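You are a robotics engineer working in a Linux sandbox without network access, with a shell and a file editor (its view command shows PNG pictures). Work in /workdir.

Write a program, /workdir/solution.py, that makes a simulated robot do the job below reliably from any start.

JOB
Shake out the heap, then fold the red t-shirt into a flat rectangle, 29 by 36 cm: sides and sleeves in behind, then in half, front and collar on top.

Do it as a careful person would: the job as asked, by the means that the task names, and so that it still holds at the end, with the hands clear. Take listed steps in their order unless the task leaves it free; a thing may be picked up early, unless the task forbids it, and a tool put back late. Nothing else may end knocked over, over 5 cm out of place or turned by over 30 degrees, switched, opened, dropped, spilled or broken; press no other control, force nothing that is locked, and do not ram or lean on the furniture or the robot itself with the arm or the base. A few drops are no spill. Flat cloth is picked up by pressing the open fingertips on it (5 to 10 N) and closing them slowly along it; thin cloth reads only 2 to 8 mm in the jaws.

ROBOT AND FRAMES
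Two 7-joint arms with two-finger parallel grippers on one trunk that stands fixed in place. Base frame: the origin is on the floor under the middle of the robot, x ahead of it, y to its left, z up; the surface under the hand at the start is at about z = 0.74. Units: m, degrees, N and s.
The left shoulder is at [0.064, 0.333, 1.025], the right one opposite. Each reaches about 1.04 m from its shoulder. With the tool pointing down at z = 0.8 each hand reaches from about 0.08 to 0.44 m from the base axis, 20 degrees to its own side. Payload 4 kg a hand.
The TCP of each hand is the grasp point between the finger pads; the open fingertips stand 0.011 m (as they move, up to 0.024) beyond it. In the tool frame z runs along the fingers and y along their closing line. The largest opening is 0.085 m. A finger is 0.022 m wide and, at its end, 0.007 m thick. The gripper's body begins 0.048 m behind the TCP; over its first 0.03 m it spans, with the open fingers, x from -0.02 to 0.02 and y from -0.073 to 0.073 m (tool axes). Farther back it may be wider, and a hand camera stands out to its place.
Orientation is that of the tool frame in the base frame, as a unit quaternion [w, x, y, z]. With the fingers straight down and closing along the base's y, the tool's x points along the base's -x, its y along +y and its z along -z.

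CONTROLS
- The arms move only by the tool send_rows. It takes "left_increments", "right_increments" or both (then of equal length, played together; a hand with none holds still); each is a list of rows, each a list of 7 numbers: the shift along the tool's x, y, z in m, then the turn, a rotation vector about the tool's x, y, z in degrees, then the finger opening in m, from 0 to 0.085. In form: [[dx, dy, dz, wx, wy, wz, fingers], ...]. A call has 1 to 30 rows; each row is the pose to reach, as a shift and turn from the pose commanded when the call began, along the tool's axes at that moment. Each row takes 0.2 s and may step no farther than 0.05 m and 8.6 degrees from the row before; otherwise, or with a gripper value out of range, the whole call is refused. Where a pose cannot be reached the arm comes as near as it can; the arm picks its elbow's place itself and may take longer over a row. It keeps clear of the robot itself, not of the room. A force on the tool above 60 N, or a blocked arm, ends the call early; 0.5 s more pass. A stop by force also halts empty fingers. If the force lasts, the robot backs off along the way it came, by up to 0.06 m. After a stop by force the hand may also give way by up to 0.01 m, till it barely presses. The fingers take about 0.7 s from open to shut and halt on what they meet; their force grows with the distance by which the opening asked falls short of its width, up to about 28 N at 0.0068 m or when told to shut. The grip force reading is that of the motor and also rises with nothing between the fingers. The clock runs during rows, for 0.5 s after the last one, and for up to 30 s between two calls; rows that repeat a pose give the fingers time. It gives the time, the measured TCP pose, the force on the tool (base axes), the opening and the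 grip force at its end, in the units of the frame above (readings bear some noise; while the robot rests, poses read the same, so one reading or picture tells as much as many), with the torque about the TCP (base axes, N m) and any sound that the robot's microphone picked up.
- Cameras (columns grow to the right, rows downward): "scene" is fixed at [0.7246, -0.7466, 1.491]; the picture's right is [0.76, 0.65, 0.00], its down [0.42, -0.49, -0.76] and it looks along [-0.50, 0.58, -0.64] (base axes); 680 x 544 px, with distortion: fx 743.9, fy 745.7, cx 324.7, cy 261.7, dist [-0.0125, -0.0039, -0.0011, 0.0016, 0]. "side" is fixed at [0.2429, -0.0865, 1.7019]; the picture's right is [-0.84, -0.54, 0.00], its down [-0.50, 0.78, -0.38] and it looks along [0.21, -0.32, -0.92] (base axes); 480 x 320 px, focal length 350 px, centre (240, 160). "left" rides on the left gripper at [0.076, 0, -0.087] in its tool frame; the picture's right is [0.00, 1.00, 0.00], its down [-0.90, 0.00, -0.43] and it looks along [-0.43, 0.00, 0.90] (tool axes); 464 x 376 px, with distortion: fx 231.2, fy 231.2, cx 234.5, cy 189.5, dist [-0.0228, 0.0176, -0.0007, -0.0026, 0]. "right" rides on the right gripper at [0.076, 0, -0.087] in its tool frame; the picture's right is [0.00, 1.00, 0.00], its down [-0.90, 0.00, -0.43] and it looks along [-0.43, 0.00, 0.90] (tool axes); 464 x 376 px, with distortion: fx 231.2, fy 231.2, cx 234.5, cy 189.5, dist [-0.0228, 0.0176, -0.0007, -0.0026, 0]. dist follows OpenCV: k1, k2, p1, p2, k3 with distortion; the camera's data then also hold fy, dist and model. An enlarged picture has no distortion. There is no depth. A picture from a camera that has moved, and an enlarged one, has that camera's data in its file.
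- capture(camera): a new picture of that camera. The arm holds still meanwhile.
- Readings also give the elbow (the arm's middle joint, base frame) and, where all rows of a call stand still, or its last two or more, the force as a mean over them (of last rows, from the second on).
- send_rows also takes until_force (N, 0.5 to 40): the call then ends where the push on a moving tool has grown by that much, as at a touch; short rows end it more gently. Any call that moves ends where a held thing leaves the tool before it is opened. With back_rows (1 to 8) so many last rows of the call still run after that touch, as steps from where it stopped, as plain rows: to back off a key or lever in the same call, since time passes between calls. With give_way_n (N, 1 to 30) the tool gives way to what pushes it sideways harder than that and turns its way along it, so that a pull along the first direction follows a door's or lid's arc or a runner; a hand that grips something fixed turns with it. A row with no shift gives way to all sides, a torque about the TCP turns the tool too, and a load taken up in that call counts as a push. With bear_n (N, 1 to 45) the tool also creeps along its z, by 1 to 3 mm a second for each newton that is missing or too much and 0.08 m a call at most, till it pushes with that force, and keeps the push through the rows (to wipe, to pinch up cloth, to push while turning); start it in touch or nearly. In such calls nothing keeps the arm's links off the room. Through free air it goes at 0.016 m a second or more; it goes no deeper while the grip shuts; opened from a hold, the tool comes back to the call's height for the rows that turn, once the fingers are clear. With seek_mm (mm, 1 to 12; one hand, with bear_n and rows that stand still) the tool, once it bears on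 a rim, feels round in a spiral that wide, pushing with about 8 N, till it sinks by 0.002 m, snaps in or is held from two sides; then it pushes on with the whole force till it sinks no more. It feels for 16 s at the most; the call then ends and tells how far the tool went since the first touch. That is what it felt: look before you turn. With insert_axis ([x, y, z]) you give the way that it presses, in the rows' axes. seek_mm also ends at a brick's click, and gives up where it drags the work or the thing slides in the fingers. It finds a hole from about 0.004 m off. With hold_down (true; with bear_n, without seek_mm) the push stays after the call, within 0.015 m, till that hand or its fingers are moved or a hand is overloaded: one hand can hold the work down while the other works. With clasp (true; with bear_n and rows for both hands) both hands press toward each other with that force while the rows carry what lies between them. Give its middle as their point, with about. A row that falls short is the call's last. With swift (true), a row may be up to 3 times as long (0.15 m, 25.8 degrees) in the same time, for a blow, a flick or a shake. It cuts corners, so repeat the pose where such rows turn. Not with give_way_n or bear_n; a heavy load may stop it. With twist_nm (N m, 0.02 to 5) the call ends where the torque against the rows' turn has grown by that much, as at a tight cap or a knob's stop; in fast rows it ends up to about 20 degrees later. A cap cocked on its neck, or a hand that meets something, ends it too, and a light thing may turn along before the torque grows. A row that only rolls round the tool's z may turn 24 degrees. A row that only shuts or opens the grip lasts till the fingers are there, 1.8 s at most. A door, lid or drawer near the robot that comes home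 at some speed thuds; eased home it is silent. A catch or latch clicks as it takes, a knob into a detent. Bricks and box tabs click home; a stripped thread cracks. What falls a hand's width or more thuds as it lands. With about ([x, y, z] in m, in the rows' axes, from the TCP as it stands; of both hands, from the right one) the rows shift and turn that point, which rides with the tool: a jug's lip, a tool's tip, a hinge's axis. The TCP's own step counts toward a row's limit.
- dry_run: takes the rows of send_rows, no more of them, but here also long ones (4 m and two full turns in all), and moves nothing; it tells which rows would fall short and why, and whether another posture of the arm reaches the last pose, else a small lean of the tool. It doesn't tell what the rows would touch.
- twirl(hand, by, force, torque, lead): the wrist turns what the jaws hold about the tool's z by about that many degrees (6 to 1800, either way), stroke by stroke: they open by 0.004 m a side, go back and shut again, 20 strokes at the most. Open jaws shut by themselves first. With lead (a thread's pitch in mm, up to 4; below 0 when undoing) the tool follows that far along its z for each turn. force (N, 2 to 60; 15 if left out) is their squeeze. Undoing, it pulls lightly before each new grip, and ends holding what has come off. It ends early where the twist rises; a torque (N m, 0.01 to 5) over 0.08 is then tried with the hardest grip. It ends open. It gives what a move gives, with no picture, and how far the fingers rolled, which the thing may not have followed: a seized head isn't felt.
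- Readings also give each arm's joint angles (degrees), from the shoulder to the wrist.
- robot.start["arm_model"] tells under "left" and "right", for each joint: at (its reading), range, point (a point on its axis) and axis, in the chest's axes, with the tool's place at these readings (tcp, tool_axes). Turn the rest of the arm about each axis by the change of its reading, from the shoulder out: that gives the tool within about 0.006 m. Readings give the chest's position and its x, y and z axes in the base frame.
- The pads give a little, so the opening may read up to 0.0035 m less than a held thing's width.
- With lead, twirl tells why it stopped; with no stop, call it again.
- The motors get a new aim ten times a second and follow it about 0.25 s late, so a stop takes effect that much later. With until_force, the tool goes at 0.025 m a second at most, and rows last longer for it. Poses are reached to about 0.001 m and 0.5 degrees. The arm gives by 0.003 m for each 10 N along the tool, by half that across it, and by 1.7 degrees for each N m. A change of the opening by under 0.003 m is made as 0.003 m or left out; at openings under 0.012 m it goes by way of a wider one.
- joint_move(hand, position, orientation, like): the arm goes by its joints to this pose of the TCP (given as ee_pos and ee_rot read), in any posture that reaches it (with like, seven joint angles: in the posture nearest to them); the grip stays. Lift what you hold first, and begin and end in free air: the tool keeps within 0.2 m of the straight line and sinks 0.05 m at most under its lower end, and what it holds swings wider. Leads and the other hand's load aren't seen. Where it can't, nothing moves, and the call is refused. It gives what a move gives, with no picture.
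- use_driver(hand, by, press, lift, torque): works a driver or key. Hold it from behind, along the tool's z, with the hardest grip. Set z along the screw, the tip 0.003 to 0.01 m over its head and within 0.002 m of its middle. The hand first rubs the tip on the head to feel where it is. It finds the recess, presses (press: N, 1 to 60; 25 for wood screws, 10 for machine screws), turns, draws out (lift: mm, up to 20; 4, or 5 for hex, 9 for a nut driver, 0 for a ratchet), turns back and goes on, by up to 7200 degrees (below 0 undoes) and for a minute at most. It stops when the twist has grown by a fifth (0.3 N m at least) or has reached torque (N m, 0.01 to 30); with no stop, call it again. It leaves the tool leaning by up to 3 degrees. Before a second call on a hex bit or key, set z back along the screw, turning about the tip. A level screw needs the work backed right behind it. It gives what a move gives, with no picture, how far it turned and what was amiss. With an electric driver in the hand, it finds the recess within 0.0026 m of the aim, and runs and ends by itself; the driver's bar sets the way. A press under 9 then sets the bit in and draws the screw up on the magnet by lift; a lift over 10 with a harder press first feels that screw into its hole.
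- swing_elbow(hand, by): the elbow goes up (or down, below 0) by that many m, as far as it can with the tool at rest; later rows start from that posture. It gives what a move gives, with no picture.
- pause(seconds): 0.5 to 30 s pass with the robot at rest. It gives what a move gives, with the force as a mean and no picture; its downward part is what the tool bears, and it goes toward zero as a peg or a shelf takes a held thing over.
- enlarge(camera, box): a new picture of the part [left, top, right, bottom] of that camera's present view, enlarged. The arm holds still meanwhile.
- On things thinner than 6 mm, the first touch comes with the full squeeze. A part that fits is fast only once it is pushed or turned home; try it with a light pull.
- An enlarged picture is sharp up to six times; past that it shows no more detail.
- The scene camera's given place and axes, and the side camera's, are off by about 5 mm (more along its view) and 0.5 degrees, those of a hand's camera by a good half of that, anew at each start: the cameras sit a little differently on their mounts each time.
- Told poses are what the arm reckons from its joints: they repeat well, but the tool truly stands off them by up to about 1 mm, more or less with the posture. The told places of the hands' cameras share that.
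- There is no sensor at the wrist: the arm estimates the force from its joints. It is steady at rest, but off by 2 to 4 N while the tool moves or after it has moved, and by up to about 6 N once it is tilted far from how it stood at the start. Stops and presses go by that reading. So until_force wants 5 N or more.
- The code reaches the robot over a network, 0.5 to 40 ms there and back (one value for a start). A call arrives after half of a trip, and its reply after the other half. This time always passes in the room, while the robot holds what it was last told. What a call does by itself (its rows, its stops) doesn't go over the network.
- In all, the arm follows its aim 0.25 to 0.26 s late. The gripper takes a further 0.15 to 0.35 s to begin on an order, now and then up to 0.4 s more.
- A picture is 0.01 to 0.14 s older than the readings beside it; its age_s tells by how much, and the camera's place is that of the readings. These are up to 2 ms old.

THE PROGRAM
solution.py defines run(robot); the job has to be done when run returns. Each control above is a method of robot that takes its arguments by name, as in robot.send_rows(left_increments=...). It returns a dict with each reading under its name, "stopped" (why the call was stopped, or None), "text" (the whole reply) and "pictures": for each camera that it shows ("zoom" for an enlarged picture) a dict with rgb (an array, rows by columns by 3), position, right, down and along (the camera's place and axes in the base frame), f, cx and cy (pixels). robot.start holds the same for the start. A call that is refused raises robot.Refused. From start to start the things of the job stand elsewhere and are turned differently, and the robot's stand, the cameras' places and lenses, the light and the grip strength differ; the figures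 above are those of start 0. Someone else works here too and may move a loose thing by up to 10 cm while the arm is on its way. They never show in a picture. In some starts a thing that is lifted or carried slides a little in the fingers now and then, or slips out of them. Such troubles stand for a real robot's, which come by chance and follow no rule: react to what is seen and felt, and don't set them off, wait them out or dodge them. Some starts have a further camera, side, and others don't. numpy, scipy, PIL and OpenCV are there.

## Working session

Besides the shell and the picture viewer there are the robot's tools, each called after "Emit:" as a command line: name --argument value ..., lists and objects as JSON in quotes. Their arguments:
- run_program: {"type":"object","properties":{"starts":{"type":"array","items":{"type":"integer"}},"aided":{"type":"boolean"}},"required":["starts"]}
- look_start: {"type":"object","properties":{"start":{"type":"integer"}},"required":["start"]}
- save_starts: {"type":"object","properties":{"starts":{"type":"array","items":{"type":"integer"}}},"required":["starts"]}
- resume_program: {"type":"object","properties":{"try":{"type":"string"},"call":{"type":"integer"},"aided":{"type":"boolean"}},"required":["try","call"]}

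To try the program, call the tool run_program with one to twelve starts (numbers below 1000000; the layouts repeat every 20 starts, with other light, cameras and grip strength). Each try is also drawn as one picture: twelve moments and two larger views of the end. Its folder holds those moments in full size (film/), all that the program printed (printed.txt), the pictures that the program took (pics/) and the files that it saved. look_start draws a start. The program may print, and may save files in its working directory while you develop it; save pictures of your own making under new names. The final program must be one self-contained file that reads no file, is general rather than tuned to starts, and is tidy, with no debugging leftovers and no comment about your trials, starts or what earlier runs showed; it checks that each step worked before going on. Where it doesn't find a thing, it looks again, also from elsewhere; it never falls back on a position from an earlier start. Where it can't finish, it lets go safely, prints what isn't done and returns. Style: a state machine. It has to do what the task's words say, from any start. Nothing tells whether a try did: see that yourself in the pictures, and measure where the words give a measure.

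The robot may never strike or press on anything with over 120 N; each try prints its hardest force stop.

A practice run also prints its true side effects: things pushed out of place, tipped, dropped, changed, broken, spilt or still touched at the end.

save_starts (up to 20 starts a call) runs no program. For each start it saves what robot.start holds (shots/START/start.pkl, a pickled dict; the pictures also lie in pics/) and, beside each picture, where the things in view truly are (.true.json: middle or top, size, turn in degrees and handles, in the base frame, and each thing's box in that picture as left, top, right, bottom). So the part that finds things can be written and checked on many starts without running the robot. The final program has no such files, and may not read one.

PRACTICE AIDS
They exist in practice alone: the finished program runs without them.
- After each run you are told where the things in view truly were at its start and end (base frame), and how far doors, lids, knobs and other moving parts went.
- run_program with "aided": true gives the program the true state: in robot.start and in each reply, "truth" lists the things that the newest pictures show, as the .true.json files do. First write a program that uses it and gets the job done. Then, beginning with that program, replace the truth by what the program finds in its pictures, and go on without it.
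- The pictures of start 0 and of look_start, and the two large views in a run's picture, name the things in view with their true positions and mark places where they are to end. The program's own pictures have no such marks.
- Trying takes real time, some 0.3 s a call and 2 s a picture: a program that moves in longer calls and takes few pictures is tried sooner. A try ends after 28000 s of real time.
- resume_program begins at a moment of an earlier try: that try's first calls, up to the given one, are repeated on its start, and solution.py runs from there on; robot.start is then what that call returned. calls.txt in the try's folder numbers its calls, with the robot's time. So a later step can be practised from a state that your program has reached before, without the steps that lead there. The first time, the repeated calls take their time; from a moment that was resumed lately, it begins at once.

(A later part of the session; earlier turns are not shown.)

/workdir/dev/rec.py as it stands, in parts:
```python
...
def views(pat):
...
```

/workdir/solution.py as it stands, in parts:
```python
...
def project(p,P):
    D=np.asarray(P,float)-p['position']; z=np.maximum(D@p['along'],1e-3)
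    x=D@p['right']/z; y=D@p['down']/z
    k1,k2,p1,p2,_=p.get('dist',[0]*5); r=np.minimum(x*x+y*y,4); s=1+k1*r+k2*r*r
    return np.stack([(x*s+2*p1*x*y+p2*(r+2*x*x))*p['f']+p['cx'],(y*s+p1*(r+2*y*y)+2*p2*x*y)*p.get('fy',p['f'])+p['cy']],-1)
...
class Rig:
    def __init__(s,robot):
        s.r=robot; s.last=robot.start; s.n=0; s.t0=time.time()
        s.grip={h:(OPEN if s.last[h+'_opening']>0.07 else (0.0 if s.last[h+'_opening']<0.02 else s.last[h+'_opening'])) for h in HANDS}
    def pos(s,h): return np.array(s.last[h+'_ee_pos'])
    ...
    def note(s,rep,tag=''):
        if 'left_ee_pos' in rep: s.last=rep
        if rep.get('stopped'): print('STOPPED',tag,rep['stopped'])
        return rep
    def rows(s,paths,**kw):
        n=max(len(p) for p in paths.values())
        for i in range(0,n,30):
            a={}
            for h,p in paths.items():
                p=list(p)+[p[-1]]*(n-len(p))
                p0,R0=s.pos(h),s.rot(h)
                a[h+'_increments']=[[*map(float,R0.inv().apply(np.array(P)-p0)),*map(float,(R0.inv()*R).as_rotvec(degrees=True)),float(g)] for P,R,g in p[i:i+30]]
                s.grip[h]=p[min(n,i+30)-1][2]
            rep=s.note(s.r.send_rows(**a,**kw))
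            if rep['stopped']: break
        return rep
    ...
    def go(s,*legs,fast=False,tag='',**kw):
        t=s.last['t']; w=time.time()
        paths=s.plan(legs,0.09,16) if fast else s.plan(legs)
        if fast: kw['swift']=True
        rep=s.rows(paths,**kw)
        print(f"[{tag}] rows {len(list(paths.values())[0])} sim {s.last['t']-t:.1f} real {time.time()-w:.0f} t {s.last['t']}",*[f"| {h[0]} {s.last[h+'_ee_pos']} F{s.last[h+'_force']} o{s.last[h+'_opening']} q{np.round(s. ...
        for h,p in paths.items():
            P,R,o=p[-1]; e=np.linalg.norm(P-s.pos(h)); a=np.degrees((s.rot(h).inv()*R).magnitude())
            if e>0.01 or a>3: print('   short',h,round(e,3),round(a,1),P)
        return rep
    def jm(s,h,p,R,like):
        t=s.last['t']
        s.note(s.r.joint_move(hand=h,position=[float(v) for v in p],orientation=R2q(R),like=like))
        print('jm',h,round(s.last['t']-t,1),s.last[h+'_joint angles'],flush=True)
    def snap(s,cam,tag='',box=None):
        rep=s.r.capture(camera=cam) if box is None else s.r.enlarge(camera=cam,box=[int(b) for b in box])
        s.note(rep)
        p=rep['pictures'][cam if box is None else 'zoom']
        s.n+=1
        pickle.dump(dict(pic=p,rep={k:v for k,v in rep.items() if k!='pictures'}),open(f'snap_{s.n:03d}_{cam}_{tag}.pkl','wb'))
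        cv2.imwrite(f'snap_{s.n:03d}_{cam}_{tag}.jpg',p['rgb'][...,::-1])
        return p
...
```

```bash
cd /workdir; cat > dev/core.py <<'E'
"""Shake out the heaped red t-shirt, spread it and fold it to 29 by 36 cm.

Points on the table are complex numbers x + iy in the base frame. Points on the shirt are
complex too: the real part runs towards the collar, the imaginary part across the chest.
"""
from collections import namedtuple

import cv2
import numpy as np
from scipy.ndimage import gaussian_filter1d
from scipy.spatial.transform import Rotation

HANDS = ("left", "right")
SIDE = {"left": 1, "right": -1}
OTHER = {"left": "right", "right": "left"}
SHOULDER = {hand: 0.06 + 0.33j * SIDE[hand] for hand in HANDS}
SHOULDER_Z, UPPER_ARM, FOREARM, HAND_LENGTH = 1.025, 0.421, 0.314, 0.31
TABLE_Z = 0.74
MID_Y = -0.02
WIDE, PINCH, SHUT = 0.085, 0.045, 0.0
FINGERTIP = 0.0215

FOLDED_WIDTH, FOLDED_LENGTH = 0.29, 0.36
HALF_OUTLINE = np.array([-0.018, -0.016 + 0.03j, -0.010 + 0.056j, 0.076j, -0.016 + 0.091j,
                         -0.070 + 0.2j, -0.172 + 0.36j, -0.285 + 0.275j, -0.27 + 0.228j,
                         -0.66 + 0.215j, -0.66])
SEAM, CUFF, HEM_CORNER = HALF_OUTLINE[[5, 6, 9]]

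CELL, MAP_CORNER, MAP_SHAPE = 0.002, 1.06 + 0.66j, (480, 860)
MAP = MAP_CORNER - CELL * (np.arange(MAP_SHAPE[0])[:, None] + 1j * np.arange(MAP_SHAPE[1]))
STEP = 0.004

Goal = namedtuple("Goal", "position rotation opening", defaults=(None, None, None))


# ---------------------------------------------------------------- geometry

def unit(z):
    return z / abs(z)


def dot(a, b):
    return (a * np.conj(b)).real


def xyz(point, z):
    return np.array([point.real, point.imag, z])


def flat(position):
    return position[0] + 1j * position[1]


def mirror(point, origin, direction):
    return origin + direction * np.conj((point - origin) / direction)


def resample(points):
    arc = np.r_[0, np.cumsum(abs(np.diff(points)))]
    at = np.arange(0, arc[-1], STEP)
    return np.interp(at, arc, points.real) + 1j * np.interp(at, arc, points.imag)


def tool(heading, lean=0j):
    """Fingers down with the camera towards heading, then tipped by lean (degrees) its way."""
    upright = Rotation.from_euler("xz", [np.pi, np.angle(heading)])
    return Rotation.from_rotvec([lean.imag, -lean.real, 0], degrees=True) * upright


LEANS = (np.arange(-96, 97, 3)[:, None] + 1j * np.arange(-96, 97, 3)).ravel()


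def easy_lean(hand, position, wanted=0j, level=None):
    """The lean nearest to the wanted one that the arm reaches; if it can, not along level."""
    tilt = np.radians(abs(LEANS))
    out = np.sin(tilt) * np.exp(1j * np.angle(LEANS))
    wrist = flat(position) - HAND_LENGTH * out - SHOULDER[hand]
    rise = position[2] + HAND_LENGTH * np.cos(tilt) - SHOULDER_Z
    reach = np.hypot(abs(wrist), rise)
    inner = np.arccos(np.clip((FOREARM**2 + reach**2 - UPPER_ARM**2) / (2 * FOREARM * reach), -1, 1))
    slope = np.arctan2(abs(wrist), rise) + inner
    bend = np.arccos(np.clip(np.sin(slope) * dot(out, unit(wrist)) - np.cos(slope) * np.cos(tilt), -1, 1))
    strain = (np.maximum(0, reach - 0.71) + np.maximum(0, 0.29 - reach)
              + np.maximum(0, 0.12 - abs(wrist)) + np.maximum(0, bend - 1.9) / 5)
    cost = abs(LEANS - wanted) ** 2 + 1e6 * strain
    if level is not None:
        cost += 8 * dot(LEANS, level) ** 2
    return LEANS[np.argmin(cost)]


def outward(hand, point):
    return unit(point - SHOULDER[hand])


def free_goal(hand, point, z, pitch=0, opening=None):
    """A pose with the wrist at ease, the fingers pitched away from the shoulder."""
    position, heading = xyz(point, z), outward(hand, point)
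    return Goal(position, tool(heading, easy_lean(hand, position, pitch * heading)), opening)


# ---------------------------------------------------------------- seeing

def project(picture, points):
    rays = points - picture["position"]
    depth = np.maximum(rays @ picture["along"], 1e-3)
    x, y = rays @ picture["right"] / depth, rays @ picture["down"] / depth
    k1, k2, p1, p2, _ = picture.get("dist", [0] * 5)
    r = np.minimum(x * x + y * y, 4)
    scale = 1 + k1 * r + k2 * r * r
    u = x * scale + 2 * p1 * x * y + p2 * (r + 2 * x * x)
    v = y * scale + p1 * (r + 2 * y * y) + 2 * p2 * x * y
    return ((u * picture["f"] + picture["cx"]).astype(np.float32),
            (v * picture.get("fy", picture["f"]) + picture["cy"]).astype(np.float32))


def past_fingers(picture):
    """The pixels of a hand camera that its own open fingers leave free."""
    free = np.ones(picture["rgb"].shape[:2], np.uint8)
    finger = np.array([[70, 25], [112, 25], [150, 80], [250, 100], [250, 200], [0, 200],
                       [0, 125], [92, 125], [70, 70]])
    for side in (1, -1):
        cv2.fillPoly(free, [(finger * [side, 1] + [picture["cx"], picture["cy"]]).astype(np.int32)], 0)
    return free


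def top_view(pictures, z):
    """The pictures laid on the plane at height z, each where it looks down most steeply."""
    points = np.dstack([MAP.real, MAP.imag, np.full(MAP_SHAPE, z)])
    image, best = np.zeros(MAP_SHAPE + (3,), np.uint8), np.zeros(MAP_SHAPE)
    for picture in pictures:
        u, v = project(picture, points)
        rays = points - picture["position"]
        steep = -rays[..., 2] / np.linalg.norm(rays, axis=2)
        steep *= cv2.remap(past_fingers(picture), u, v, cv2.INTER_NEAREST) * (rays @ picture["along"] > 0.05)
        better = steep > best
        image[better] = cv2.remap(picture["rgb"], u, v, cv2.INTER_CUBIC)[better]
        best[better] = steep[better]
    return image


def redness(image):
    colour = cv2.GaussianBlur(image.astype(np.float32), (0, 0), 0.8)
    return (colour[..., 0] - 2 * colour[..., 1] + colour[..., 2]) / (colour.sum(2) + 25)


def top_edge(reach):
    """The shirt's outline from the middle of the neck to both sides, anticlockwise."""
    half = resample(HALF_OUTLINE)[:round(reach / STEP) + 1]
    return np.r_[np.conj(half[:0:-1]), half]


class View:
    """The red cloth as seen from above."""

    def __init__(self, pictures, z=TABLE_Z + 0.008):
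        self.image = top_view(pictures, z)
        red = cv2.morphologyEx((redness(self.image) > 0.14).astype(np.uint8), cv2.MORPH_OPEN, np.ones((3, 3)))
        contours, _ = cv2.findContours(red, cv2.RETR_EXTERNAL, cv2.CHAIN_APPROX_NONE)
        self.area = 0.0
        if not contours:
            return
        contour = max(contours, key=cv2.contourArea)
        self.mask = cv2.fillPoly(np.zeros_like(red), [contour], 1) > 0
        self.cloth = MAP[self.mask]
        self.area = len(self.cloth) * CELL**2
        self.print = MAP[(cv2.erode(self.mask.astype(np.uint8), np.ones((9, 9))) > 0) & (red == 0)]
        edge = MAP[contour[:, 0, 1], contour[:, 0, 0]]
        if (edge.conj() * np.roll(edge, -1)).imag.sum() < 0:
            edge = edge[::-1]
        edge = gaussian_filter1d(edge, 1.5, mode="wrap")
        self.edge = resample(np.r_[edge, edge[0]])

    def farthest(self, point):
        return self.edge[np.argmax(abs(self.edge - point))]

    def extreme(self, direction):
        return self.edge[np.argmax(dot(self.edge, direction))]

    def nearest(self, point):
        return self.edge[np.argmin(abs(self.edge - point))]

    def inward(self, tip):
        return unit(self.cloth[abs(self.cloth - tip) < 0.05].mean() - tip)

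    def match(self, shape):
        """For a piece of outline centred on each edge point: its misfit, turn and origin."""
        count = len(shape)
        pieces = self.edge[(np.arange(len(self.edge))[:, None] + np.arange(count) - count // 2) % len(self.edge)]
        middles = pieces.mean(1)
        pieces, centred = pieces - middles[:, None], shape - shape.mean()
        turns = unit(pieces @ centred.conj())
        misfits = np.sqrt((abs(pieces - turns[:, None] * centred) ** 2).mean(1))
        return misfits, turns, middles - turns * shape.mean()


class Shirt:
    """The shirt's parts in a view, found from its collar and shoulders."""

    def __init__(self, view):
        self.view = view
        misfits, turns, origins = view.match(top_edge(0.18))
        self.neck = int(np.argmin(misfits))
        self.misfit, self.up, self.origin = misfits[self.neck], turns[self.neck], origins[self.neck]
        self.near = 1 if (1j * self.up).real < 0 else -1
        self.face_up = np.sum(abs(view.print - self.place(-0.17)) < 0.15) > 60

    def place(self, point, side=1):
        return self.origin + self.up * (point.real + 1j * side * point.imag)

    def own(self, point):
        return (point - self.origin) / self.up

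    def shoulder(self, across, side):
        """The point of the top edge that lies so far from the shirt's middle line."""
        edge = self.view.edge[(self.neck + side * np.arange(100)) % len(self.view.edge)]
        return edge[np.argmin(abs(side * self.own(edge).imag - across))]

    def cuff(self, side):
        edge = self.view.edge[(self.neck + side * np.arange(125)) % len(self.view.edge)]
        return edge[np.argmax(side * self.own(edge).imag)]

    def hem_corner(self, side):
        """The corner, its distance from the other shoulder and its misfit as a right angle."""
        edge = self.view.edge
        spans = abs(edge - self.place(SEAM, -side))
        spans[side * self.own(edge).imag < 0.05] = 0
        index = int(np.argmax(spans))
        legs = STEP * np.arange(1, 26)
        misfits = self.view.match(np.r_[legs[::-1], 0, -1j * legs])[0]
        return edge[index], spans[index], misfits[(index + np.arange(-4, 5)) % len(edge)].min()


# ---------------------------------------------------------------- moving

class Arms:
    """Both arms, moved through goals in the base frame."""

    def __init__(self, robot):
        self.robot, self.reading = robot, robot.start
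        self.opening = {hand: WIDE if self.gap(hand) > 0.02 else SHUT for hand in HANDS}

    def call(self, control, **arguments):
        reply = getattr(self.robot, control)(**arguments)
        if "left_ee_pos" in reply:
            self.reading = reply
        return reply

    def position(self, hand):
        return np.array(self.reading[hand + "_ee_pos"])

    def point(self, hand):
        return flat(self.position(hand))

    def rotation(self, hand):
        return Rotation.from_quat(np.roll(self.reading[hand + "_ee_rot"], -1))

    def gap(self, hand):
        return self.reading[hand + "_opening"]

    def holding(self, hands=HANDS):
        return all(0.0008 < self.gap(hand) < 0.03 for hand in hands)

    def span(self):
        return np.linalg.norm(self.position("left") - self.position("right"))

    def shifted(self, hand, shift=0j, rise=0.0, opening=None):
        return Goal(self.position(hand) + xyz(shift, rise), None, opening)

    def picture(self, camera):
        return self.call("capture", camera=camera)["pictures"][camera]

    def rows(self, legs, step, turn):
        """For each row, the number of its leg and each hand's full goal."""
        now = {hand: Goal(self.position(hand), self.rotation(hand), self.opening[hand])
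               for hand in HANDS if any(hand in leg for leg in legs)}
        rows = []
        for number, leg in enumerate(legs):
            goals = {hand: Goal(*(old if new is None else new for old, new in zip(now[hand], leg.get(hand, Goal()))))
                     for hand in now}
            shifts = {hand: goals[hand].position - now[hand].position for hand in now}
            turns = {hand: (now[hand].rotation.inv() * goals[hand].rotation).as_rotvec() for hand in now}
            count = int(np.ceil(max(leg.get("rows", 1),
                                    *(np.linalg.norm(shift) / step for shift in shifts.values()),
                                    *(np.degrees(np.linalg.norm(by)) / turn for by in turns.values()))))
            for part in np.arange(1, count + 1) / count:
                rows.append((number, {hand: Goal(now[hand].position + part * shifts[hand],
                                                 now[hand].rotation * Rotation.from_rotvec(part * turns[hand]),
                                                 goals[hand].opening) for hand in now}))
            now = goals
        return rows

    def increments(self, rows):
        arguments = {}
        for hand in rows[0][1]:
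            back, start = self.rotation(hand).inv(), self.position(hand)
            arguments[hand + "_increments"] = [
                np.r_[back.apply(goals[hand].position - start),
                      (back * goals[hand].rotation).as_rotvec(degrees=True), goals[hand].opening].tolist()
                for _, goals in rows]
        return arguments

    def miss(self, goals):
        return max(np.linalg.norm(goal.position - self.position(hand)) for hand, goal in goals.items())

    def reachable(self, *legs):
        rows = self.rows(legs, 0.09, 16)[:30]
        return "short" not in self.call("dry_run", **self.increments(rows))["text"]

    def move(self, *legs, pace=1, **options):
        """Go through the legs, passing over any that fall short; true if the last is reached."""
        if pace > 1:
            options["swift"] = True
        legs = list(legs)
        while legs:
            rows = self.rows(legs, 0.045 * pace, 8 * pace)
            sent = rows[:30]
            reply = self.call("send_rows", **self.increments(sent), **options)
            arrived = self.miss(sent[-1][1]) < 0.025
            number, goals = sent[-1] if arrived else min(sent, key=lambda row: self.miss(row[1]))
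            self.opening.update({hand: goal.opening for hand, goal in goals.items()})
            if reply["stopped"] or (arrived and len(rows) == len(sent)):
                return arrived and not reply["stopped"]
            last = dict(rows)
            legs = [last[later] for later in range(number + (not arrived), len(legs))]
        return False

    def joint_move(self, hand, goal):
        try:
            self.call("joint_move", hand=hand, position=goal.position.tolist(),
                      orientation=np.roll(goal.rotation.as_quat(), 1).tolist(),
                      like=[0, -5, -25, 55, 12, 104, -22])
        except self.robot.Refused:
            return False
        return True

    def wound_up(self, hand):
        return np.abs(self.reading[hand + "_joint angles"][::2]).max() > 100


def look_goal(hand):
    heading = np.exp(-0.14j * SIDE[hand])
    return Goal(np.array([0.36, MID_Y + 0.16 * SIDE[hand], 1.38]), tool(heading, 30 * heading), WIDE)


def park_goal(hand):
    return free_goal(hand, 0.25 + 0.68j * SIDE[hand], 1.2, 20, WIDE)


def easy_heading(hand, stations):
    """Which way the camera should face, +1 or -1 along the ridge, at (point, ridge) stations."""
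    def worst_roll(sign):
        rolls = np.unwrap([np.angle(sign * ridge / outward(hand, point)) for point, ridge in stations])
        return np.abs(rolls).max()
    return min((1, -1), key=worst_roll)


def share_out(first, second):
    """Two points, given to the hands so that the arms do not cross."""
    def cost(left, right):
        a, b = SHOULDER["left"], SHOULDER["right"]
        crossed = (((b - a) / (left - a)).imag * ((right - a) / (left - a)).imag < 0
                   and ((a - b) / (right - b)).imag * ((left - b) / (right - b)).imag < 0)
        return crossed + abs(left - a) ** 2 + abs(right - b) ** 2
    return dict(zip(HANDS, min((first, second), (second, first), key=lambda pair: cost(*pair))))


class Handling:
    """What the hands do with cloth."""

    def __init__(self, robot):
        self.arms = Arms(robot)

    def look(self):
        arms = self.arms
        arms.move({hand: arms.shifted(hand, -0.03 * (arms.point(hand).real > 0.6), 0.1 * (arms.position(hand)[2] < 0.9))
                   for hand in HANDS}, {hand: look_goal(hand) for hand in HANDS}, pace=2)
        for hand in HANDS:
            if arms.wound_up(hand) or arms.miss({hand: look_goal(hand)}) > 0.03:
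                arms.joint_move(hand, look_goal(hand))
        return View([arms.picture(hand) for hand in HANDS])

    def pinch(self, points, headings, leans=None, opening=PINCH):
        """Press the open fingertips on the cloth and close them: a ridge along the heading."""
        arms, above, down = self.arms, {}, {}
        for hand, point in points.items():
            lean = easy_lean(hand, xyz(point, TABLE_Z + 0.03), leans[hand] if leans else 0j, 1j * headings[hand])
            rotation = tool(headings[hand], lean)
            position = xyz(point, TABLE_Z + 0.009) - rotation.apply([0, 0, FINGERTIP])
            above[hand], down[hand] = Goal(position + [0, 0, 0.12], rotation, opening), Goal(position)
        for hand in HANDS:
            if hand not in points and not arms.holding([hand]):
                above[hand] = park_goal(hand)
        if not arms.move(above, {**down, "rows": 3}, pace=2):
            return False
        arms.move({**{hand: Goal() for hand in points}, "rows": 3},
                  {hand: Goal(opening=SHUT) for hand in points}, bear_n=7)
        if any(arms.gap(hand) > 0.014 for hand in points):
            arms.move({hand: Goal(opening=SHUT) for hand in points})
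        return arms.holding(points)

    def pinch_tip(self, hand, view, tip):
        inward = view.inward(tip)
        heading = inward * easy_heading(hand, [(tip, inward)])
        return self.pinch({hand: tip + 0.02 * inward}, {hand: heading})

    def release(self, hands=HANDS, wipe=0j):
        arms = self.arms
        arms.move({hand: Goal(opening=0.035) for hand in hands})
        arms.move({**{hand: arms.shifted(hand, wipe) for hand in hands}, "rows": 2},
                  {hand: arms.shifted(hand, 1.3 * wipe, 0.09) for hand in hands})

    def shake(self, hands):
        arms, high, low = self.arms, {}, {}
        for hand in hands:
            position, rotation = arms.position(hand), arms.rotation(hand)
            fingers = rotation.apply([0, 0, 1])
            axis = np.cross(fingers, [0, 0, -1])
            flick = Rotation.from_rotvec(20 * axis / np.linalg.norm(axis), degrees=True)
            high[hand] = Goal(position, rotation)
            low[hand] = Goal(position + HAND_LENGTH * (flick.apply(fingers) - fingers), flick * rotation)
        arms.move(*[low, high] * 3, pace=3)
        return arms.holding(hands)

    def shake_and_trail(self, hand):
        """Hang the shirt from one hand, shake it and trail it along the table; the view of it."""
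        arms, side, other = self.arms, SIDE[hand], OTHER[hand]
        start, end = (-0.40, 0.43) if hand == "left" else (0.28, -0.60)
        arms.move({hand: free_goal(hand, 0.47 + 1j * (arms.point(hand).imag / 2 - 0.05 * side), 1.2, 20),
                   other: park_goal(other)},
                  {hand: free_goal(hand, 0.45 - 0.16j * side, 1.64, 90)}, pace=2)
        if not (arms.holding([hand]) and self.shake([hand])):
            return None
        watch = 0.33 + 1j * (start + 0.15 * side)
        heading = np.sqrt(outward(other, watch))
        arrived = arms.move({hand: free_goal(hand, 0.47 + 1j * start, 1.53, 90)},
                            {hand: free_goal(hand, 0.47 + 1j * (start + 0.3 * side), 1.33, 55)},
                            {hand: free_goal(hand, 0.47 + 1j * end, TABLE_Z + 0.06),
                             other: Goal(xyz(watch, 1.3), tool(heading, 30 * heading))}, pace=2)
        return View([arms.picture(other)]) if arrived and arms.holding([hand]) else None

    def pinch_pair(self, first, second):
        """Pinch two points with the ridges in line; each camera's side for the lay, or None."""
        points = share_out(first, second)
        ridge = unit(points["left"] - points["right"])
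        signs = {hand: easy_heading(hand, [(points[hand], ridge), (0.5 + 0.28j * SIDE[hand], 1j)]) for hand in HANDS}
        held = self.pinch(points, {hand: signs[hand] * ridge for hand in HANDS})
        return {hand: signs[hand] * 1j for hand in HANDS} if held else None

    def shake_and_lay(self, headings, drop, far, widest):
        """Lift the shirt with both hands, pull it taut, shake it and lay it away from the robot."""
        arms = self.arms

        def both(x, z, pitch):
            goals = {}
            for hand in HANDS:
                position = np.array([x, MID_Y + SIDE[hand] * span / 2, z])
                goals[hand] = Goal(position, tool(headings[hand], easy_lean(hand, position, pitch)))
            return goals

        span, top = arms.span() - 0.02, TABLE_Z + drop + 0.12
        arms.move({hand: arms.shifted(hand, rise=0.06) for hand in HANDS}, both(0.5, 1.0, 10), both(0.47, top, 65), pace=2)
        if not arms.holding():
            return False
        arms.move({hand: arms.shifted(hand, 0.5j * SIDE[hand] * max(0.02, widest - span)) for hand in HANDS}, until_force=6)
        span = arms.span() - 0.015
        arms.move(both(0.47, top, 65), pace=2)
        if not (arms.holding() and self.shake(HANDS)):
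            return False
        arrived = arms.move(both(0.24, top - 0.06, 45), both(0.24, TABLE_Z + drop, 45),
                            both((0.24 + far) / 2, TABLE_Z + drop * 0.54, 25), both(far, TABLE_Z + 0.04, 0), pace=2)
        if not (arrived and arms.holding()):
            return False
        self.release()
        return True

    def fold(self, points, targets, headings, leans, height):
        """Carry two pinched points over in an arc and leave them at their targets."""
        arms = self.arms
        if not self.pinch(points, headings, leans):
            return False
        legs = []
        for angle in np.linspace(0, np.pi, 9)[1:]:
            leg, part = {}, (1 - np.cos(angle)) / 2
            for hand in HANDS:
                way = targets[hand] - points[hand]
                z = TABLE_Z + 0.026 + part * height + 0.36 * abs(way) * np.sin(angle)
                position = xyz(points[hand] + part * way, z)
                leg[hand] = Goal(position, tool(headings[hand], easy_lean(hand, position, leans[hand])))
            legs.append(leg)
        if not (arms.move(*legs) and arms.holding()):
            return False
        self.release(wipe=0.04 * unit(targets["left"] - points["left"]))
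        return True

    def put_down(self):
        """Lay whatever is held on the middle of the table and let go."""
        arms = self.arms
        hands = [hand for hand in HANDS if arms.holding([hand])]
        if hands and max(arms.position(hand)[2] for hand in hands) > TABLE_Z + 0.12:
            width = min(arms.span(), 0.5) / 2 * (len(hands) - 1)
            goals = {hand: park_goal(hand) for hand in HANDS}
            goals.update({hand: free_goal(hand, 0.6 + 1j * SIDE[hand] * width, TABLE_Z + 0.1) for hand in hands})
            arms.move(goals, pace=2)
        arms.move({hand: Goal(opening=PINCH) for hand in HANDS})


# ---------------------------------------------------------------- the job

class Job:
    """The state machine: each state acts, checks and returns the next state."""

    def __init__(self, robot):
        self.hands = Handling(robot)
        self.arms = self.hands.arms
        self.shakes = 0
        self.view = None

    def begin(self):
        for hand in HANDS:
            self.arms.joint_move(hand, look_goal(hand))
        return self.survey

    def survey(self):
        self.view = self.hands.look()
        self.shirt = Shirt(self.view)
        if self.view.area < 0.15 or self.shirt.misfit > 0.006:
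            return self.shake_out
        _, span, misfit = self.shirt.hem_corner(self.shirt.near)
        if self.shirt.face_up and self.view.area > 0.28 and span > 0.68 and misfit < 0.008:
            return self.fold_first_side
        return self.spread

    def recover(self):
        self.hands.put_down()
        return self.survey

    def shake_out(self):
        """Pass from tip to tip until the hands hold two opposite corners, and lay the shirt out."""
        self.shakes += 1
        tip = self.view.extreme(np.exp(2.4j * self.shakes))
        hand = "left" if tip.imag > -0.2 else "right"
        if not self.hands.pinch_tip(hand, self.view, tip):
            return self.recover
        for turn in range(4):
            view = self.hands.shake_and_trail(hand)
            if view is None or view.area < 0.02:
                return self.recover
            if not self.hands.pinch_tip(OTHER[hand], view, view.farthest(self.arms.point(hand))):
                return self.recover
            if self.arms.span() > 0.66 or turn == 3:
                break
            self.hands.release([hand])
            hand = OTHER[hand]
        headings = {hand: unit(flat(self.arms.rotation(hand).apply([1, 0, 0]))) for hand in HANDS}
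        headings = {hand: 1j if heading.imag > 0 else -1j for hand, heading in headings.items()}
        return self.survey if self.hands.shake_and_lay(headings, 0.48, 0.72, 0.85) else self.recover

    def spread(self):
        """Turn the shirt over by the shoulder and the hem corner of its near side."""
        shirt, side = self.shirt, self.shirt.near
        corner = shirt.hem_corner(side)[0]
        seam = shirt.shoulder(SEAM.imag, side)
        headings = self.hands.pinch_pair(seam + 0.022 * unit(corner - seam), corner + 0.025 * self.view.inward(corner))
        return self.survey if headings and self.hands.shake_and_lay(headings, 0.58, 0.83, 0.68) else self.recover

    def fold_first_side(self):
        """Turn the shirt face down by its fold line, so that this side falls in behind."""
        shirt, side = self.shirt, self.shirt.near
        corner = shirt.hem_corner(side)[0]
        top = shirt.shoulder(FOLDED_WIDTH / 2, side)
        hem = self.view.nearest(corner - 1j * side * shirt.up * (HEM_CORNER.imag - FOLDED_WIDTH / 2))
        along = unit(hem - top)
        headings = self.hands.pinch_pair(top + 0.022 * along, hem - 0.018 * along)
        if headings and self.hands.shake_and_lay(headings, 0.51, 0.75, 0.68):
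            return self.fold_second_side
        return self.recover

    def fold_second_side(self):
        view = self.view = self.hands.look()
        shirt = self.shirt = Shirt(view)
        side = shirt.near
        corner, cuff = shirt.hem_corner(side)[0], shirt.cuff(side)
        own = shirt.own(view.edge)
        far = view.edge[(side * own.imag < -0.05) & (own.real < -0.12) & (own.real > -0.55)]
        slope, offset = np.polyfit(far.imag, far.real, 1)
        along = unit(slope + 1j)
        across = -1j * along
        line = offset - FOLDED_WIDTH * across
        points = share_out(cuff + 0.025 * view.inward(cuff), corner + 0.025 * view.inward(corner))
        targets = {hand: mirror(point, line, along) - 0.025 * across for hand, point in points.items()}
        headings = {hand: along * easy_heading(hand, [(points[hand], along), (targets[hand], along)]) for hand in HANDS}
        if not self.hands.fold(points, targets, headings, dict.fromkeys(HANDS, 0j), 0.016):
            return self.recover
        return self.fold_in_half

    def fold_in_half(self):
        view = self.view = self.hands.look()
        (_, _), (width, length), angle = cv2.minAreaRect(np.c_[view.edge.real, view.edge.imag].astype(np.float32))
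        up = np.exp(1j * np.radians(angle + 90 * (length > width)))
        up *= np.sign(dot(up, self.shirt.up))
        own = view.edge / up
        body = own[abs(own.real - own.real.mean()) < 0.25]
        middle = (np.median(body.imag[body.imag > body.imag.mean()]) + np.median(body.imag[body.imag < body.imag.mean()])) / 2
        collar = own.real[abs(own.imag - middle) < 0.1].max()
        pinches = []
        for across in (middle - self.GRIP, middle + self.GRIP):
            edge = own.real[abs(own.imag - across) < 0.01].max()
            pinches.append(up * (edge - 0.017 + 1j * across))
        near, far = sorted(pinches, key=lambda point: point.real)
        far_hand = "left" if far.imag > 0 else "right"
        points = {far_hand: far, OTHER[far_hand]: near}
        line = up * (collar - (FOLDED_LENGTH - 0.01))
        targets = {hand: mirror(point, line, 1j * up) + 0.04 * up for hand, point in points.items()}
        heading = unit(far - near)
        leans = {far_hand: 0j, OTHER[far_hand]: 18 * heading}
        if not self.hands.fold(points, targets, dict.fromkeys(HANDS, heading), leans, 0.025):
            return self.recover
        return self.inspect

    GRIP = 0.112

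    def inspect(self):
        self.view = self.hands.look()
        return None


def run(robot):
    job = Job(robot)
    state = job.begin
    while state:
        state = state()
E
cat > dev/dbg.py <<'E'


# ================================================================ DEV ONLY
import os, sys, time, pickle
np.set_printoptions(precision=3, suppress=True)
_LOG = open('log.txt', 'w') if 'runs' in os.getcwd() else sys.stdout
_print = print
def print(*a, **k): _print(*a, file=_LOG, flush=True)
START = int(''.join(c for c in os.getcwd().split('start')[-1].split('_')[0] if c.isdigit()) or 0) if 'start' in os.getcwd() else 0
class D: n = 0; calls = 0; state = ''; views = 0; last = None; arms = None
def cell(p): q = (MAP_CORNER - p) / CELL; return int(round(q.imag)), int(round(q.real))
def truth():
    t = [t for t in D.arms.reading.get('truth', []) if 'own_corners' in t]
    return t[0] if t else None
_call = Arms.call
def call(self, control, **a):
    D.arms = self; t = self.reading['t']; w = time.time(); D.calls += 1
    try: r = _call(self, control, **a)
    except Exception as e: print('REFUSED', control, e); raise
    who = [f.f_code.co_name for f in (sys._getframe(2), sys._getframe(3))]
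    if control in ('send_rows', 'joint_move'):
        hs = [h for h in HANDS if h + '_increments' in a or a.get('hand') == h]; L = self.reading
        print(f"#{D.calls} {who[0]}/{control[0]}{len(a.get(hs[0]+'_increments', []))} {L['t']-t:.1f}s r{time.time()-w:.0f} t{L['t']}", *[f"|{h[0]} {np.round(L[h+'_ee_pos'],3)} F{np.round(L[h+'_force']).astype(int).tolist()} o{L[h+'_opening']*1000:.1f} q{np.round(L[h+'_joint angles']).astype(int).tolist()}".replace(', ', ',') for h in hs])
        if r['stopped']: print('   STOP', r['stopped'][:110])
        for l in r['text'].split('\n'):
            if 'short' in l or 'sound' in l: print('   TEXT', l[:300])
    elif control == 'dry_run':
        if 'short' in r['text']: print('   DRY', r['text'][:200])
    elif control in ('capture', 'enlarge'):
        D.n += 1; p = r['pictures'][a['camera'] if control == 'capture' else 'zoom']
        pickle.dump(dict(pic=p, rep={k: v for k, v in r.items() if k != 'pictures'}), open(f"snap_{D.n:03d}_{a['camera']}_{D.state if control == 'capture' else 'zoom'}.pkl", 'wb'))
    return r
Arms.call = call
def save_top():
    cv2.imwrite(D.name, D.last)
_view = View.__init__
def view(self, *a, **k):
    _view(self, *a, **k)
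    if D.arms is None: return
    im = self.image[..., ::-1].copy(); t = truth(); D.views += 1
    if t:
        for n, c in zip('HhSsN', t['own_corners'] + [t['neck']]):
            u, v = cell(c[0] + 1j * c[1]); cv2.circle(im, (u, v), 2, (255, 255, 0), -1); cv2.putText(im, n, (u + 4, v), 0, 0.5, (255, 255, 0), 1)
        print('   TRUTH', t['own_corners'], 'neck', t['neck'], 'open', t['lies_open'], 'top', t['top_z'])
    D.last = im; D.name = f'top_{D.views:02d}_{D.state}.jpg'; save_top()
    if self.area > 0:
        rect = cv2.minAreaRect(np.c_[self.edge.real, self.edge.imag].astype(np.float32))
        s = Shirt(self); c = s.hem_corner(s.near)
        print(f'   VIEW {D.views} call {D.calls} area {self.area:.3f} rect {np.round(sorted(rect[1]),3)} fill {self.area/rect[1][0]/rect[1][1]:.2f} collar {s.misfit*1000:.1f} up {np.degrees(np.angle(s.up)):.0f} face {s.face_up} hem {c[1]:.3f} {c[2]*1000:.1f}')
View.__init__ = view
_pinch = Handling.pinch
def pinch(self, points, headings, *a, **k):
    if D.last is not None:
        for h, p in points.items():
            cv2.line(D.last, cell(p - 0.011 * headings[h]), cell(p + 0.011 * headings[h]), (0, 255, 0), 2); cv2.putText(D.last, h[0], cell(p + 0.02), 0, 0.5, (0, 255, 0), 1)
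        save_top()
    return _pinch(self, points, headings, *a, **k)
Handling.pinch = pinch
def drive(job, state, limit=14, tmax=330):
    t0 = job.arms.reading['t']
    for _ in range(limit):
        D.state = state.__name__; print('STATE', D.state)
        state = state()
        if not state or job.arms.reading['t'] - t0 > tmax: break
def closeups(job):
    for h in HANDS:
        p = job.arms.picture(h); c = job.view.cloth.mean(); u, v = project(p, xyz(c, 0.76)[None]); u, v = int(u[0]), int(v[0])
        r = job.arms.call('enlarge', camera=h, box=[max(0, u - 100), max(0, v - 81), min(464, u + 100), min(376, v + 81)])
        cv2.imwrite(f'end_{h}.jpg', r['pictures']['zoom']['rgb'][..., ::-1])
    cv2.imwrite('end_scene.jpg', job.arms.picture('scene')['rgb'][..., ::-1])
E
cat > dev/x1.py <<'E'
def run(robot):
    job = Job(robot); Job.GRIP = 0.112 if START % 2 else 0.097
    drive(job, job.begin, 16, 260); closeups(job)
E
cat dev/core.py dev/dbg.py dev/x1.py > solution.py
cat > dev/t1.py <<'E'
import sys; sys.path.insert(0,'/workdir/dev')
from rec import views
import core as C, numpy as np, time
for name,a,b in list(views('/workdir/runs/006_start*'))+list(views('/workdir/runs/005_start*')):
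    t=time.time(); v=C.View([a['pic'],b['pic']]); s=C.Shirt(v); c=s.hem_corner(s.near)
    tr=[t for t in b['rep']['truth'] if 'own_corners' in t][0]; N=tr['neck'][0]+1j*tr['neck'][1]
    if v.area>0.1: print(name,f'area {v.area:.3f} mis {s.misfit*1000:.1f} neckerr {abs(s.place(-0.018)-N):.3f} up {np.degrees(np.angle(s.up)):.0f} face {s.face_up} hem {c[1]:.3f} {c[2]*1000:.1f}  err',round(min(abs(c[0]-h[0]-1j*h[1]) for h in tr['own_corners'][:2]),3),round(time.time()-t,2))
for h,p in (('left',[0.24,0.29,1.3]),('left',[0.47,0.29,1.44]),('left',[0.45,-0.16,1.64]),('left',[0.47,-0.4,1.53]),('left',[0.83,0.29,0.78]),('left',[0.7,-0.3,0.78]),('left',[0.25,0.2,0.77]),('left',[0.24,0.4,1.22])):
    print(p,[C.easy_lean(h,np.array(p),w) for w in (0,45,65,90*C.outward(h,C.flat(p)))])
E
python3 dev/t1.py
```

```text
006_start0 laid area 0.182 mis 4.8 neckerr 0.002 up 137 face True hem 0.748 19.0  err 0.014 0.09
006_start0 laid2 area 0.303 mis 4.2 neckerr 0.004 up 100 face False hem 0.680 3.2  err 0.008 0.09
006_start1 laid area 0.203 mis 5.8 neckerr 0.010 up 138 face False hem 0.696 11.4  err 0.009 0.09
006_start1 laid2 area 0.262 mis 4.1 neckerr 0.006 up 102 face True hem 0.598 11.7  err 0.054 0.09
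006_start2 laid area 0.213 mis 4.7 neckerr 0.008 up 138 face False hem 0.724 12.8  err 0.006 0.09
006_start2 laid2 area 0.292 mis 4.7 neckerr 0.002 up 104 face True hem 0.641 10.6  err 0.005 0.09
006_start2 laid3 area 0.229 mis 9.1 neckerr 0.256 up -67 face False hem 0.651 2.1  err 0.012 0.08
006_start3 laid area 0.170 mis 4.3 neckerr 0.009 up 131 face False hem 0.758 14.2  err 0.013 0.09
006_start3 laid2 area 0.247 mis 5.0 neckerr 0.007 up 106 face True hem 0.593 3.0  err 0.044 0.09
006_start4 laid area 0.201 mis 1.7 neckerr 0.005 up -143 face False hem 0.727 9.3  err 0.051 0.09
006_start4 laid2 area 0.248 mis 4.5 neckerr 0.009 up -109 face True hem 0.566 2.7  err 0.463 0.09
006_start5 laid area 0.203 mis 4.4 neckerr 0.013 up -140 face False hem 0.719 17.6  err 0.015 0.09
006_start5 laid2 area 0.261 mis 3.4 neckerr 0.016 up -96 face True hem 0.559 2.5  err 0.398 0.08
006_start5 laid3 area 0.260 mis 3.3 neckerr 0.017 up -97 face True hem 0.556 2.5  err 0.397 0.09
005_start0 laid area 0.154 mis 9.0 neckerr 0.083 up -86 face True hem 0.609 1.4  err 0.034 0.1
005_start1 laid area 0.160 mis 10.7 neckerr 0.075 up -132 face False hem 0.684 14.2  err 0.028 0.09
005_start1 laid2 area 0.240 mis 10.8 neckerr 0.614 up -3 face False hem 0.612 12.0  err 0.583 0.08
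005_start11 laid area 0.200 mis 8.9 neckerr 0.152 up -103 face False hem 0.652 1.5  err 0.115 0.08
005_start15 laid area 0.214 mis 7.1 neckerr 0.145 up 97 face False hem 0.624 5.0  err 0.007 0.09
005_start15 laid2 area 0.216 mis 7.7 neckerr 0.142 up 100 face False hem 0.633 4.9  err 0.007 0.09
005_start19 laid area 0.172 mis 2.1 neckerr 0.007 up 142 face True hem 0.585 12.4  err 0.008 0.09
005_start19 laid2 area 0.232 mis 8.5 neckerr 0.180 up 113 face False hem 0.664 2.5  err 0.004 0.08
005_start2 laid area 0.186 mis 2.3 neckerr 0.005 up -134 face False hem 0.655 13.1  err 0.042 0.08
005_start2 laid2 area 0.207 mis 6.4 neckerr 0.393 up 102 face True hem 0.626 1.9  err 0.425 0.08
005_start3 laid area 0.171 mis 9.4 neckerr 0.113 up -128 face False hem 0.683 12.6  err 0.029 0.08
005_start3 laid2 area 0.215 mis 6.2 neckerr 0.049 up 168 face False hem 0.623 3.5  err 0.055 0.09
005_start4 laid area 0.179 mis 9.9 neckerr 0.083 up -84 face True hem 0.613 2.4  err 0.015 0.09
005_start4 laid2 area 0.224 mis 4.4 neckerr 0.018 up 163 face True hem 0.648 3.6  err 0.038 0.09
005_start6 laid area 0.198 mis 3.1 neckerr 0.006 up 127 face False hem 0.665 11.6  err 0.004 0.1
005_start6 laid2 area 0.153 mis 6.2 neckerr 0.011 up 103 face True hem 0.430 5.7  err 0.509 0.09
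005_start7 laid area 0.192 mis 2.4 neckerr 0.005 up -133 face False hem 0.648 12.8  err 0.03 0.09
005_start7 laid2 area 0.218 mis 8.4 neckerr 0.146 up -123 face True hem 0.541 8.8  err 0.035 0.09
[0.24, 0.29, 1.3] [np.complex128(12-3j), np.complex128(12-3j), np.complex128(12-3j), np.complex128(12-3j)]
[0.47, 0.29, 1.44] [np.complex128(36+0j), np.complex128(45+0j), np.complex128(66+0j), np.complex128(84-24j)]
[0.45, -0.16, 1.64] [np.complex128(48-72j), np.complex128(84-39j), np.complex128(96-24j), np.complex128(57-69j)]
[0.47, -0.4, 1.53] [np.complex128(42-87j), np.complex128(69-72j), np.complex128(84-66j), np.complex128(48-84j)]
[0.83, 0.29, 0.78] [np.complex128(12+0j), np.complex128(45+0j), np.complex128(66+0j), np.complex128(90-6j)]
[0.7, -0.3, 0.78] [np.complex128(27-27j), np.complex128(48-12j), np.complex128(66-9j), np.complex128(63-63j)]
[0.25, 0.2, 0.77] [np.complex128(-9+6j), np.complex128(57+30j), np.complex128(78+15j), np.complex128(90-24j)]
[0.24, 0.4, 1.22] [np.complex128(0j), np.complex128(33-12j), np.complex128(33-12j), np.complex128(18+30j)]
```

```bash
cd /workdir; python3 - <<'E'
s=open('dev/core.py').read()
s=s.replace("""        misfits = np.sqrt((abs(pieces - turns[:, None] * centred) ** 2).mean(1))
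""","""        errors = (pieces / turns[:, None] - centred) / unit(np.gradient(shape))
        misfits = np.sqrt((errors.imag**2 + 0.1 * errors.real**2).mean(1))
""")
s=s.replace("spans[side * self.own(edge).imag < 0.05] = 0","spans[(side * self.own(edge).imag < 0.0) | (self.own(edge).real > -0.4)] = 0")
open('dev/core.py','w').write(s)
E
python3 dev/t1.py | head -32
```

```text
006_start0 laid area 0.182 mis 4.6 neckerr 0.002 up 137 face True hem 0.748 15.3  err 0.014 0.09
006_start0 laid2 area 0.303 mis 3.9 neckerr 0.004 up 100 face False hem 0.680 2.8  err 0.008 0.1
006_start1 laid area 0.203 mis 4.6 neckerr 0.010 up 138 face False hem 0.696 9.4  err 0.009 0.09
006_start1 laid2 area 0.262 mis 3.7 neckerr 0.006 up 102 face True hem 0.598 10.0  err 0.054 0.09
006_start2 laid area 0.213 mis 3.7 neckerr 0.008 up 138 face False hem 0.724 11.1  err 0.006 0.1
006_start2 laid2 area 0.292 mis 4.2 neckerr 0.002 up 104 face True hem 0.641 9.4  err 0.005 0.1
006_start2 laid3 area 0.229 mis 7.0 neckerr 0.258 up -68 face False hem 0.651 2.0  err 0.012 0.08
006_start3 laid area 0.170 mis 3.2 neckerr 0.009 up 131 face False hem 0.758 12.2  err 0.013 0.1
006_start3 laid2 area 0.247 mis 4.6 neckerr 0.007 up 106 face True hem 0.593 2.9  err 0.044 0.09
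006_start4 laid area 0.201 mis 1.1 neckerr 0.005 up -143 face False hem 0.727 8.1  err 0.051 0.1
006_start4 laid2 area 0.248 mis 4.2 neckerr 0.009 up -109 face True hem 0.553 4.1  err 0.01 0.09
006_start5 laid area 0.203 mis 3.0 neckerr 0.013 up -140 face False hem 0.719 14.6  err 0.015 0.09
006_start5 laid2 area 0.261 mis 2.2 neckerr 0.016 up -96 face True hem 0.547 15.5  err 0.104 0.09
006_start5 laid3 area 0.260 mis 2.2 neckerr 0.017 up -97 face True hem 0.547 15.6  err 0.103 0.09
005_start0 laid area 0.154 mis 8.1 neckerr 0.083 up -86 face True hem 0.609 1.1  err 0.034 0.1
005_start1 laid area 0.160 mis 9.3 neckerr 0.075 up -132 face False hem 0.684 11.9  err 0.028 0.1
005_start1 laid2 area 0.240 mis 9.4 neckerr 0.613 up -4 face False hem 0.619 6.4  err 0.605 0.09
005_start11 laid area 0.200 mis 6.9 neckerr 0.152 up -103 face False hem 0.652 1.2  err 0.115 0.1
005_start15 laid area 0.214 mis 5.6 neckerr 0.145 up 97 face False hem 0.624 4.6  err 0.007 0.1
005_start15 laid2 area 0.216 mis 5.9 neckerr 0.142 up 100 face False hem 0.633 4.5  err 0.007 0.1
005_start19 laid area 0.172 mis 1.7 neckerr 0.007 up 142 face True hem 0.585 10.6  err 0.008 0.09
005_start19 laid2 area 0.232 mis 6.3 neckerr 0.180 up 113 face False hem 0.664 2.1  err 0.004 0.08
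005_start2 laid area 0.186 mis 1.6 neckerr 0.005 up -134 face False hem 0.655 10.8  err 0.042 0.09
005_start2 laid2 area 0.207 mis 4.8 neckerr 0.393 up 102 face True hem 0.584 15.4  err 0.413 0.09
005_start3 laid area 0.171 mis 8.1 neckerr 0.110 up -127 face False hem 0.684 10.9  err 0.029 0.09
005_start3 laid2 area 0.215 mis 5.5 neckerr 0.191 up 102 face False hem 0.000 7.4  err 0.088 0.09
005_start4 laid area 0.179 mis 8.2 neckerr 0.556 up 104 face False hem 0.641 5.5  err 0.475 0.09
005_start4 laid2 area 0.224 mis 4.2 neckerr 0.018 up 163 face True hem 0.648 3.4  err 0.038 0.09
005_start6 laid area 0.198 mis 2.4 neckerr 0.006 up 127 face False hem 0.665 10.2  err 0.004 0.08
005_start6 laid2 area 0.153 mis 5.8 neckerr 0.007 up 102 face True hem 0.000 10.6  err 0.023 0.09
005_start7 laid area 0.192 mis 1.7 neckerr 0.005 up -133 face False hem 0.648 9.8  err 0.03 0.09
005_start7 laid2 area 0.218 mis 6.6 neckerr 0.146 up -123 face True hem 0.541 7.7  err 0.035 0.09
```

```bash
cd /workdir; cat > dev/t2.py <<'E'
import sys; sys.path.insert(0,'/workdir/dev')
from rec import views
import core as C, numpy as np, time, cv2
shape=C.top_edge(0.18); n=len(shape); t=np.linspace(-1,1,n)
B=np.linalg.qr(np.vander(t,4))[0]
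out=np.full((900,1400,3),255,np.uint8); k=0; acc=[]
for name,a,b in list(views('/workdir/runs/006_start*'))+list(views('/workdir/runs/005_start*')):
    v=C.View([a['pic'],b['pic']])
    if v.area<0.1: continue
    tr=[t for t in b['rep']['truth'] if 'own_corners' in t][0]; N=tr['neck'][0]+1j*tr['neck'][1]
    P=v.edge[(np.arange(len(v.edge))[:,None]+np.arange(n)-n//2)%len(v.edge)]; m=P.mean(1); P=P-m[:,None]; c=shape-shape.mean(); r=C.unit(P@c.conj())
    e=((P/r[:,None]-c)/C.unit(np.gradient(shape))).imag; raw=np.sqrt((e**2).mean(1)); d=e-e@B@B.T; det=np.sqrt((d**2).mean(1))
    sc=np.hypot(det,0.25*raw); o=m-r*shape.mean(); ok=abs(o+r*-0.018-N)<0.03
    i=np.argmin(np.where(ok,sc,9)); j=np.argmin(np.where(ok,9,sc))
    print(name,'true %.1f %.1f %.1f'%(raw[i]*1e3,det[i]*1e3,sc[i]*1e3) if ok.any() else 'none','| false %.1f %.1f %.1f'%(raw[j]*1e3,det[j]*1e3,sc[j]*1e3))
    if ok.any() and sc[i]<0.0025:
        w=P[i]/r[i]+shape.mean(); acc+= [w,np.conj(w[::-1])]
print(np.round(np.mean(acc,0)[n//2::3],4)); print(np.round(shape[n//2::3],4))
E
python3 dev/t2.py
```

```text
006_start0 laid true 4.5 1.3 1.8 | false 6.7 4.3 4.6
006_start0 laid2 true 3.9 0.9 1.3 | false 5.8 4.3 4.5
006_start1 laid true 4.4 3.8 3.9 | false 5.8 4.0 4.2
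006_start1 laid2 true 3.6 0.9 1.3 | false 9.7 4.0 4.7
006_start2 laid true 3.6 2.8 2.9 | false 6.9 4.4 4.7
006_start2 laid2 true 4.2 0.7 1.3 | false 7.0 3.1 3.5
006_start2 laid3 none | false 12.2 3.4 4.6
006_start3 laid true 3.1 2.4 2.5 | false 8.6 3.5 4.1
006_start3 laid2 true 4.6 0.8 1.4 | false 4.8 4.2 4.3
006_start4 laid true 1.0 0.8 0.8 | false 7.3 4.7 5.0
006_start4 laid2 true 4.2 0.7 1.3 | false 9.2 3.1 3.8
006_start5 laid true 2.8 1.9 2.0 | false 6.4 4.3 4.6
006_start5 laid2 true 2.0 1.4 1.5 | false 9.8 4.2 4.8
006_start5 laid3 true 2.1 1.4 1.5 | false 9.9 4.1 4.8
005_start0 laid none | false 13.5 3.9 5.1
005_start1 laid true 17.0 11.3 12.1 | false 9.6 3.4 4.1
005_start1 laid2 true 11.8 10.3 10.7 | false 13.5 3.6 4.9
005_start11 laid true 23.2 3.2 6.6 | false 6.7 4.1 4.4
005_start15 laid true 13.7 5.8 6.8 | false 9.2 4.0 4.6
005_start15 laid2 true 14.1 6.3 7.2 | false 5.8 4.8 5.0
005_start19 laid true 1.7 0.9 1.0 | false 6.4 4.1 4.4
005_start19 laid2 none | false 8.1 3.6 4.2
005_start2 laid true 1.5 1.3 1.4 | false 5.0 4.1 4.3
005_start2 laid2 none | false 11.9 2.7 4.0
005_start3 laid true 19.2 5.0 7.0 | false 7.9 3.4 3.9
005_start3 laid2 true 6.8 5.4 5.7 | false 5.4 3.6 3.9
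005_start4 laid true 27.7 8.4 10.9 | false 12.0 3.4 4.6
005_start4 laid2 true 4.2 2.8 3.0 | false 7.4 3.2 3.7
005_start6 laid true 2.3 0.9 1.0 | false 7.6 4.3 4.7
005_start6 laid2 true 5.9 1.4 2.0 | false 12.1 3.4 4.6
005_start7 laid true 1.6 0.9 1.0 | false 5.4 4.0 4.2
005_start7 laid2 true 9.3 6.2 6.6 | false 6.4 3.8 4.1
[-0.018+0.j    -0.018+0.012j -0.017+0.024j -0.015+0.036j -0.013+0.048j
 -0.009+0.059j -0.004+0.07j  -0.006+0.081j -0.014+0.089j -0.019+0.1j
 -0.024+0.111j -0.029+0.122j -0.034+0.133j -0.039+0.143j -0.044+0.154j
 -0.049+0.165j]
[-0.018+0.j    -0.017+0.012j -0.016+0.024j -0.015+0.036j -0.012+0.048j
 -0.009+0.059j -0.003+0.07j  -0.004+0.079j -0.012+0.088j -0.019+0.097j
 -0.024+0.108j -0.03 +0.119j -0.035+0.13j  -0.04 +0.14j  -0.046+0.151j
 -0.051+0.162j]
```

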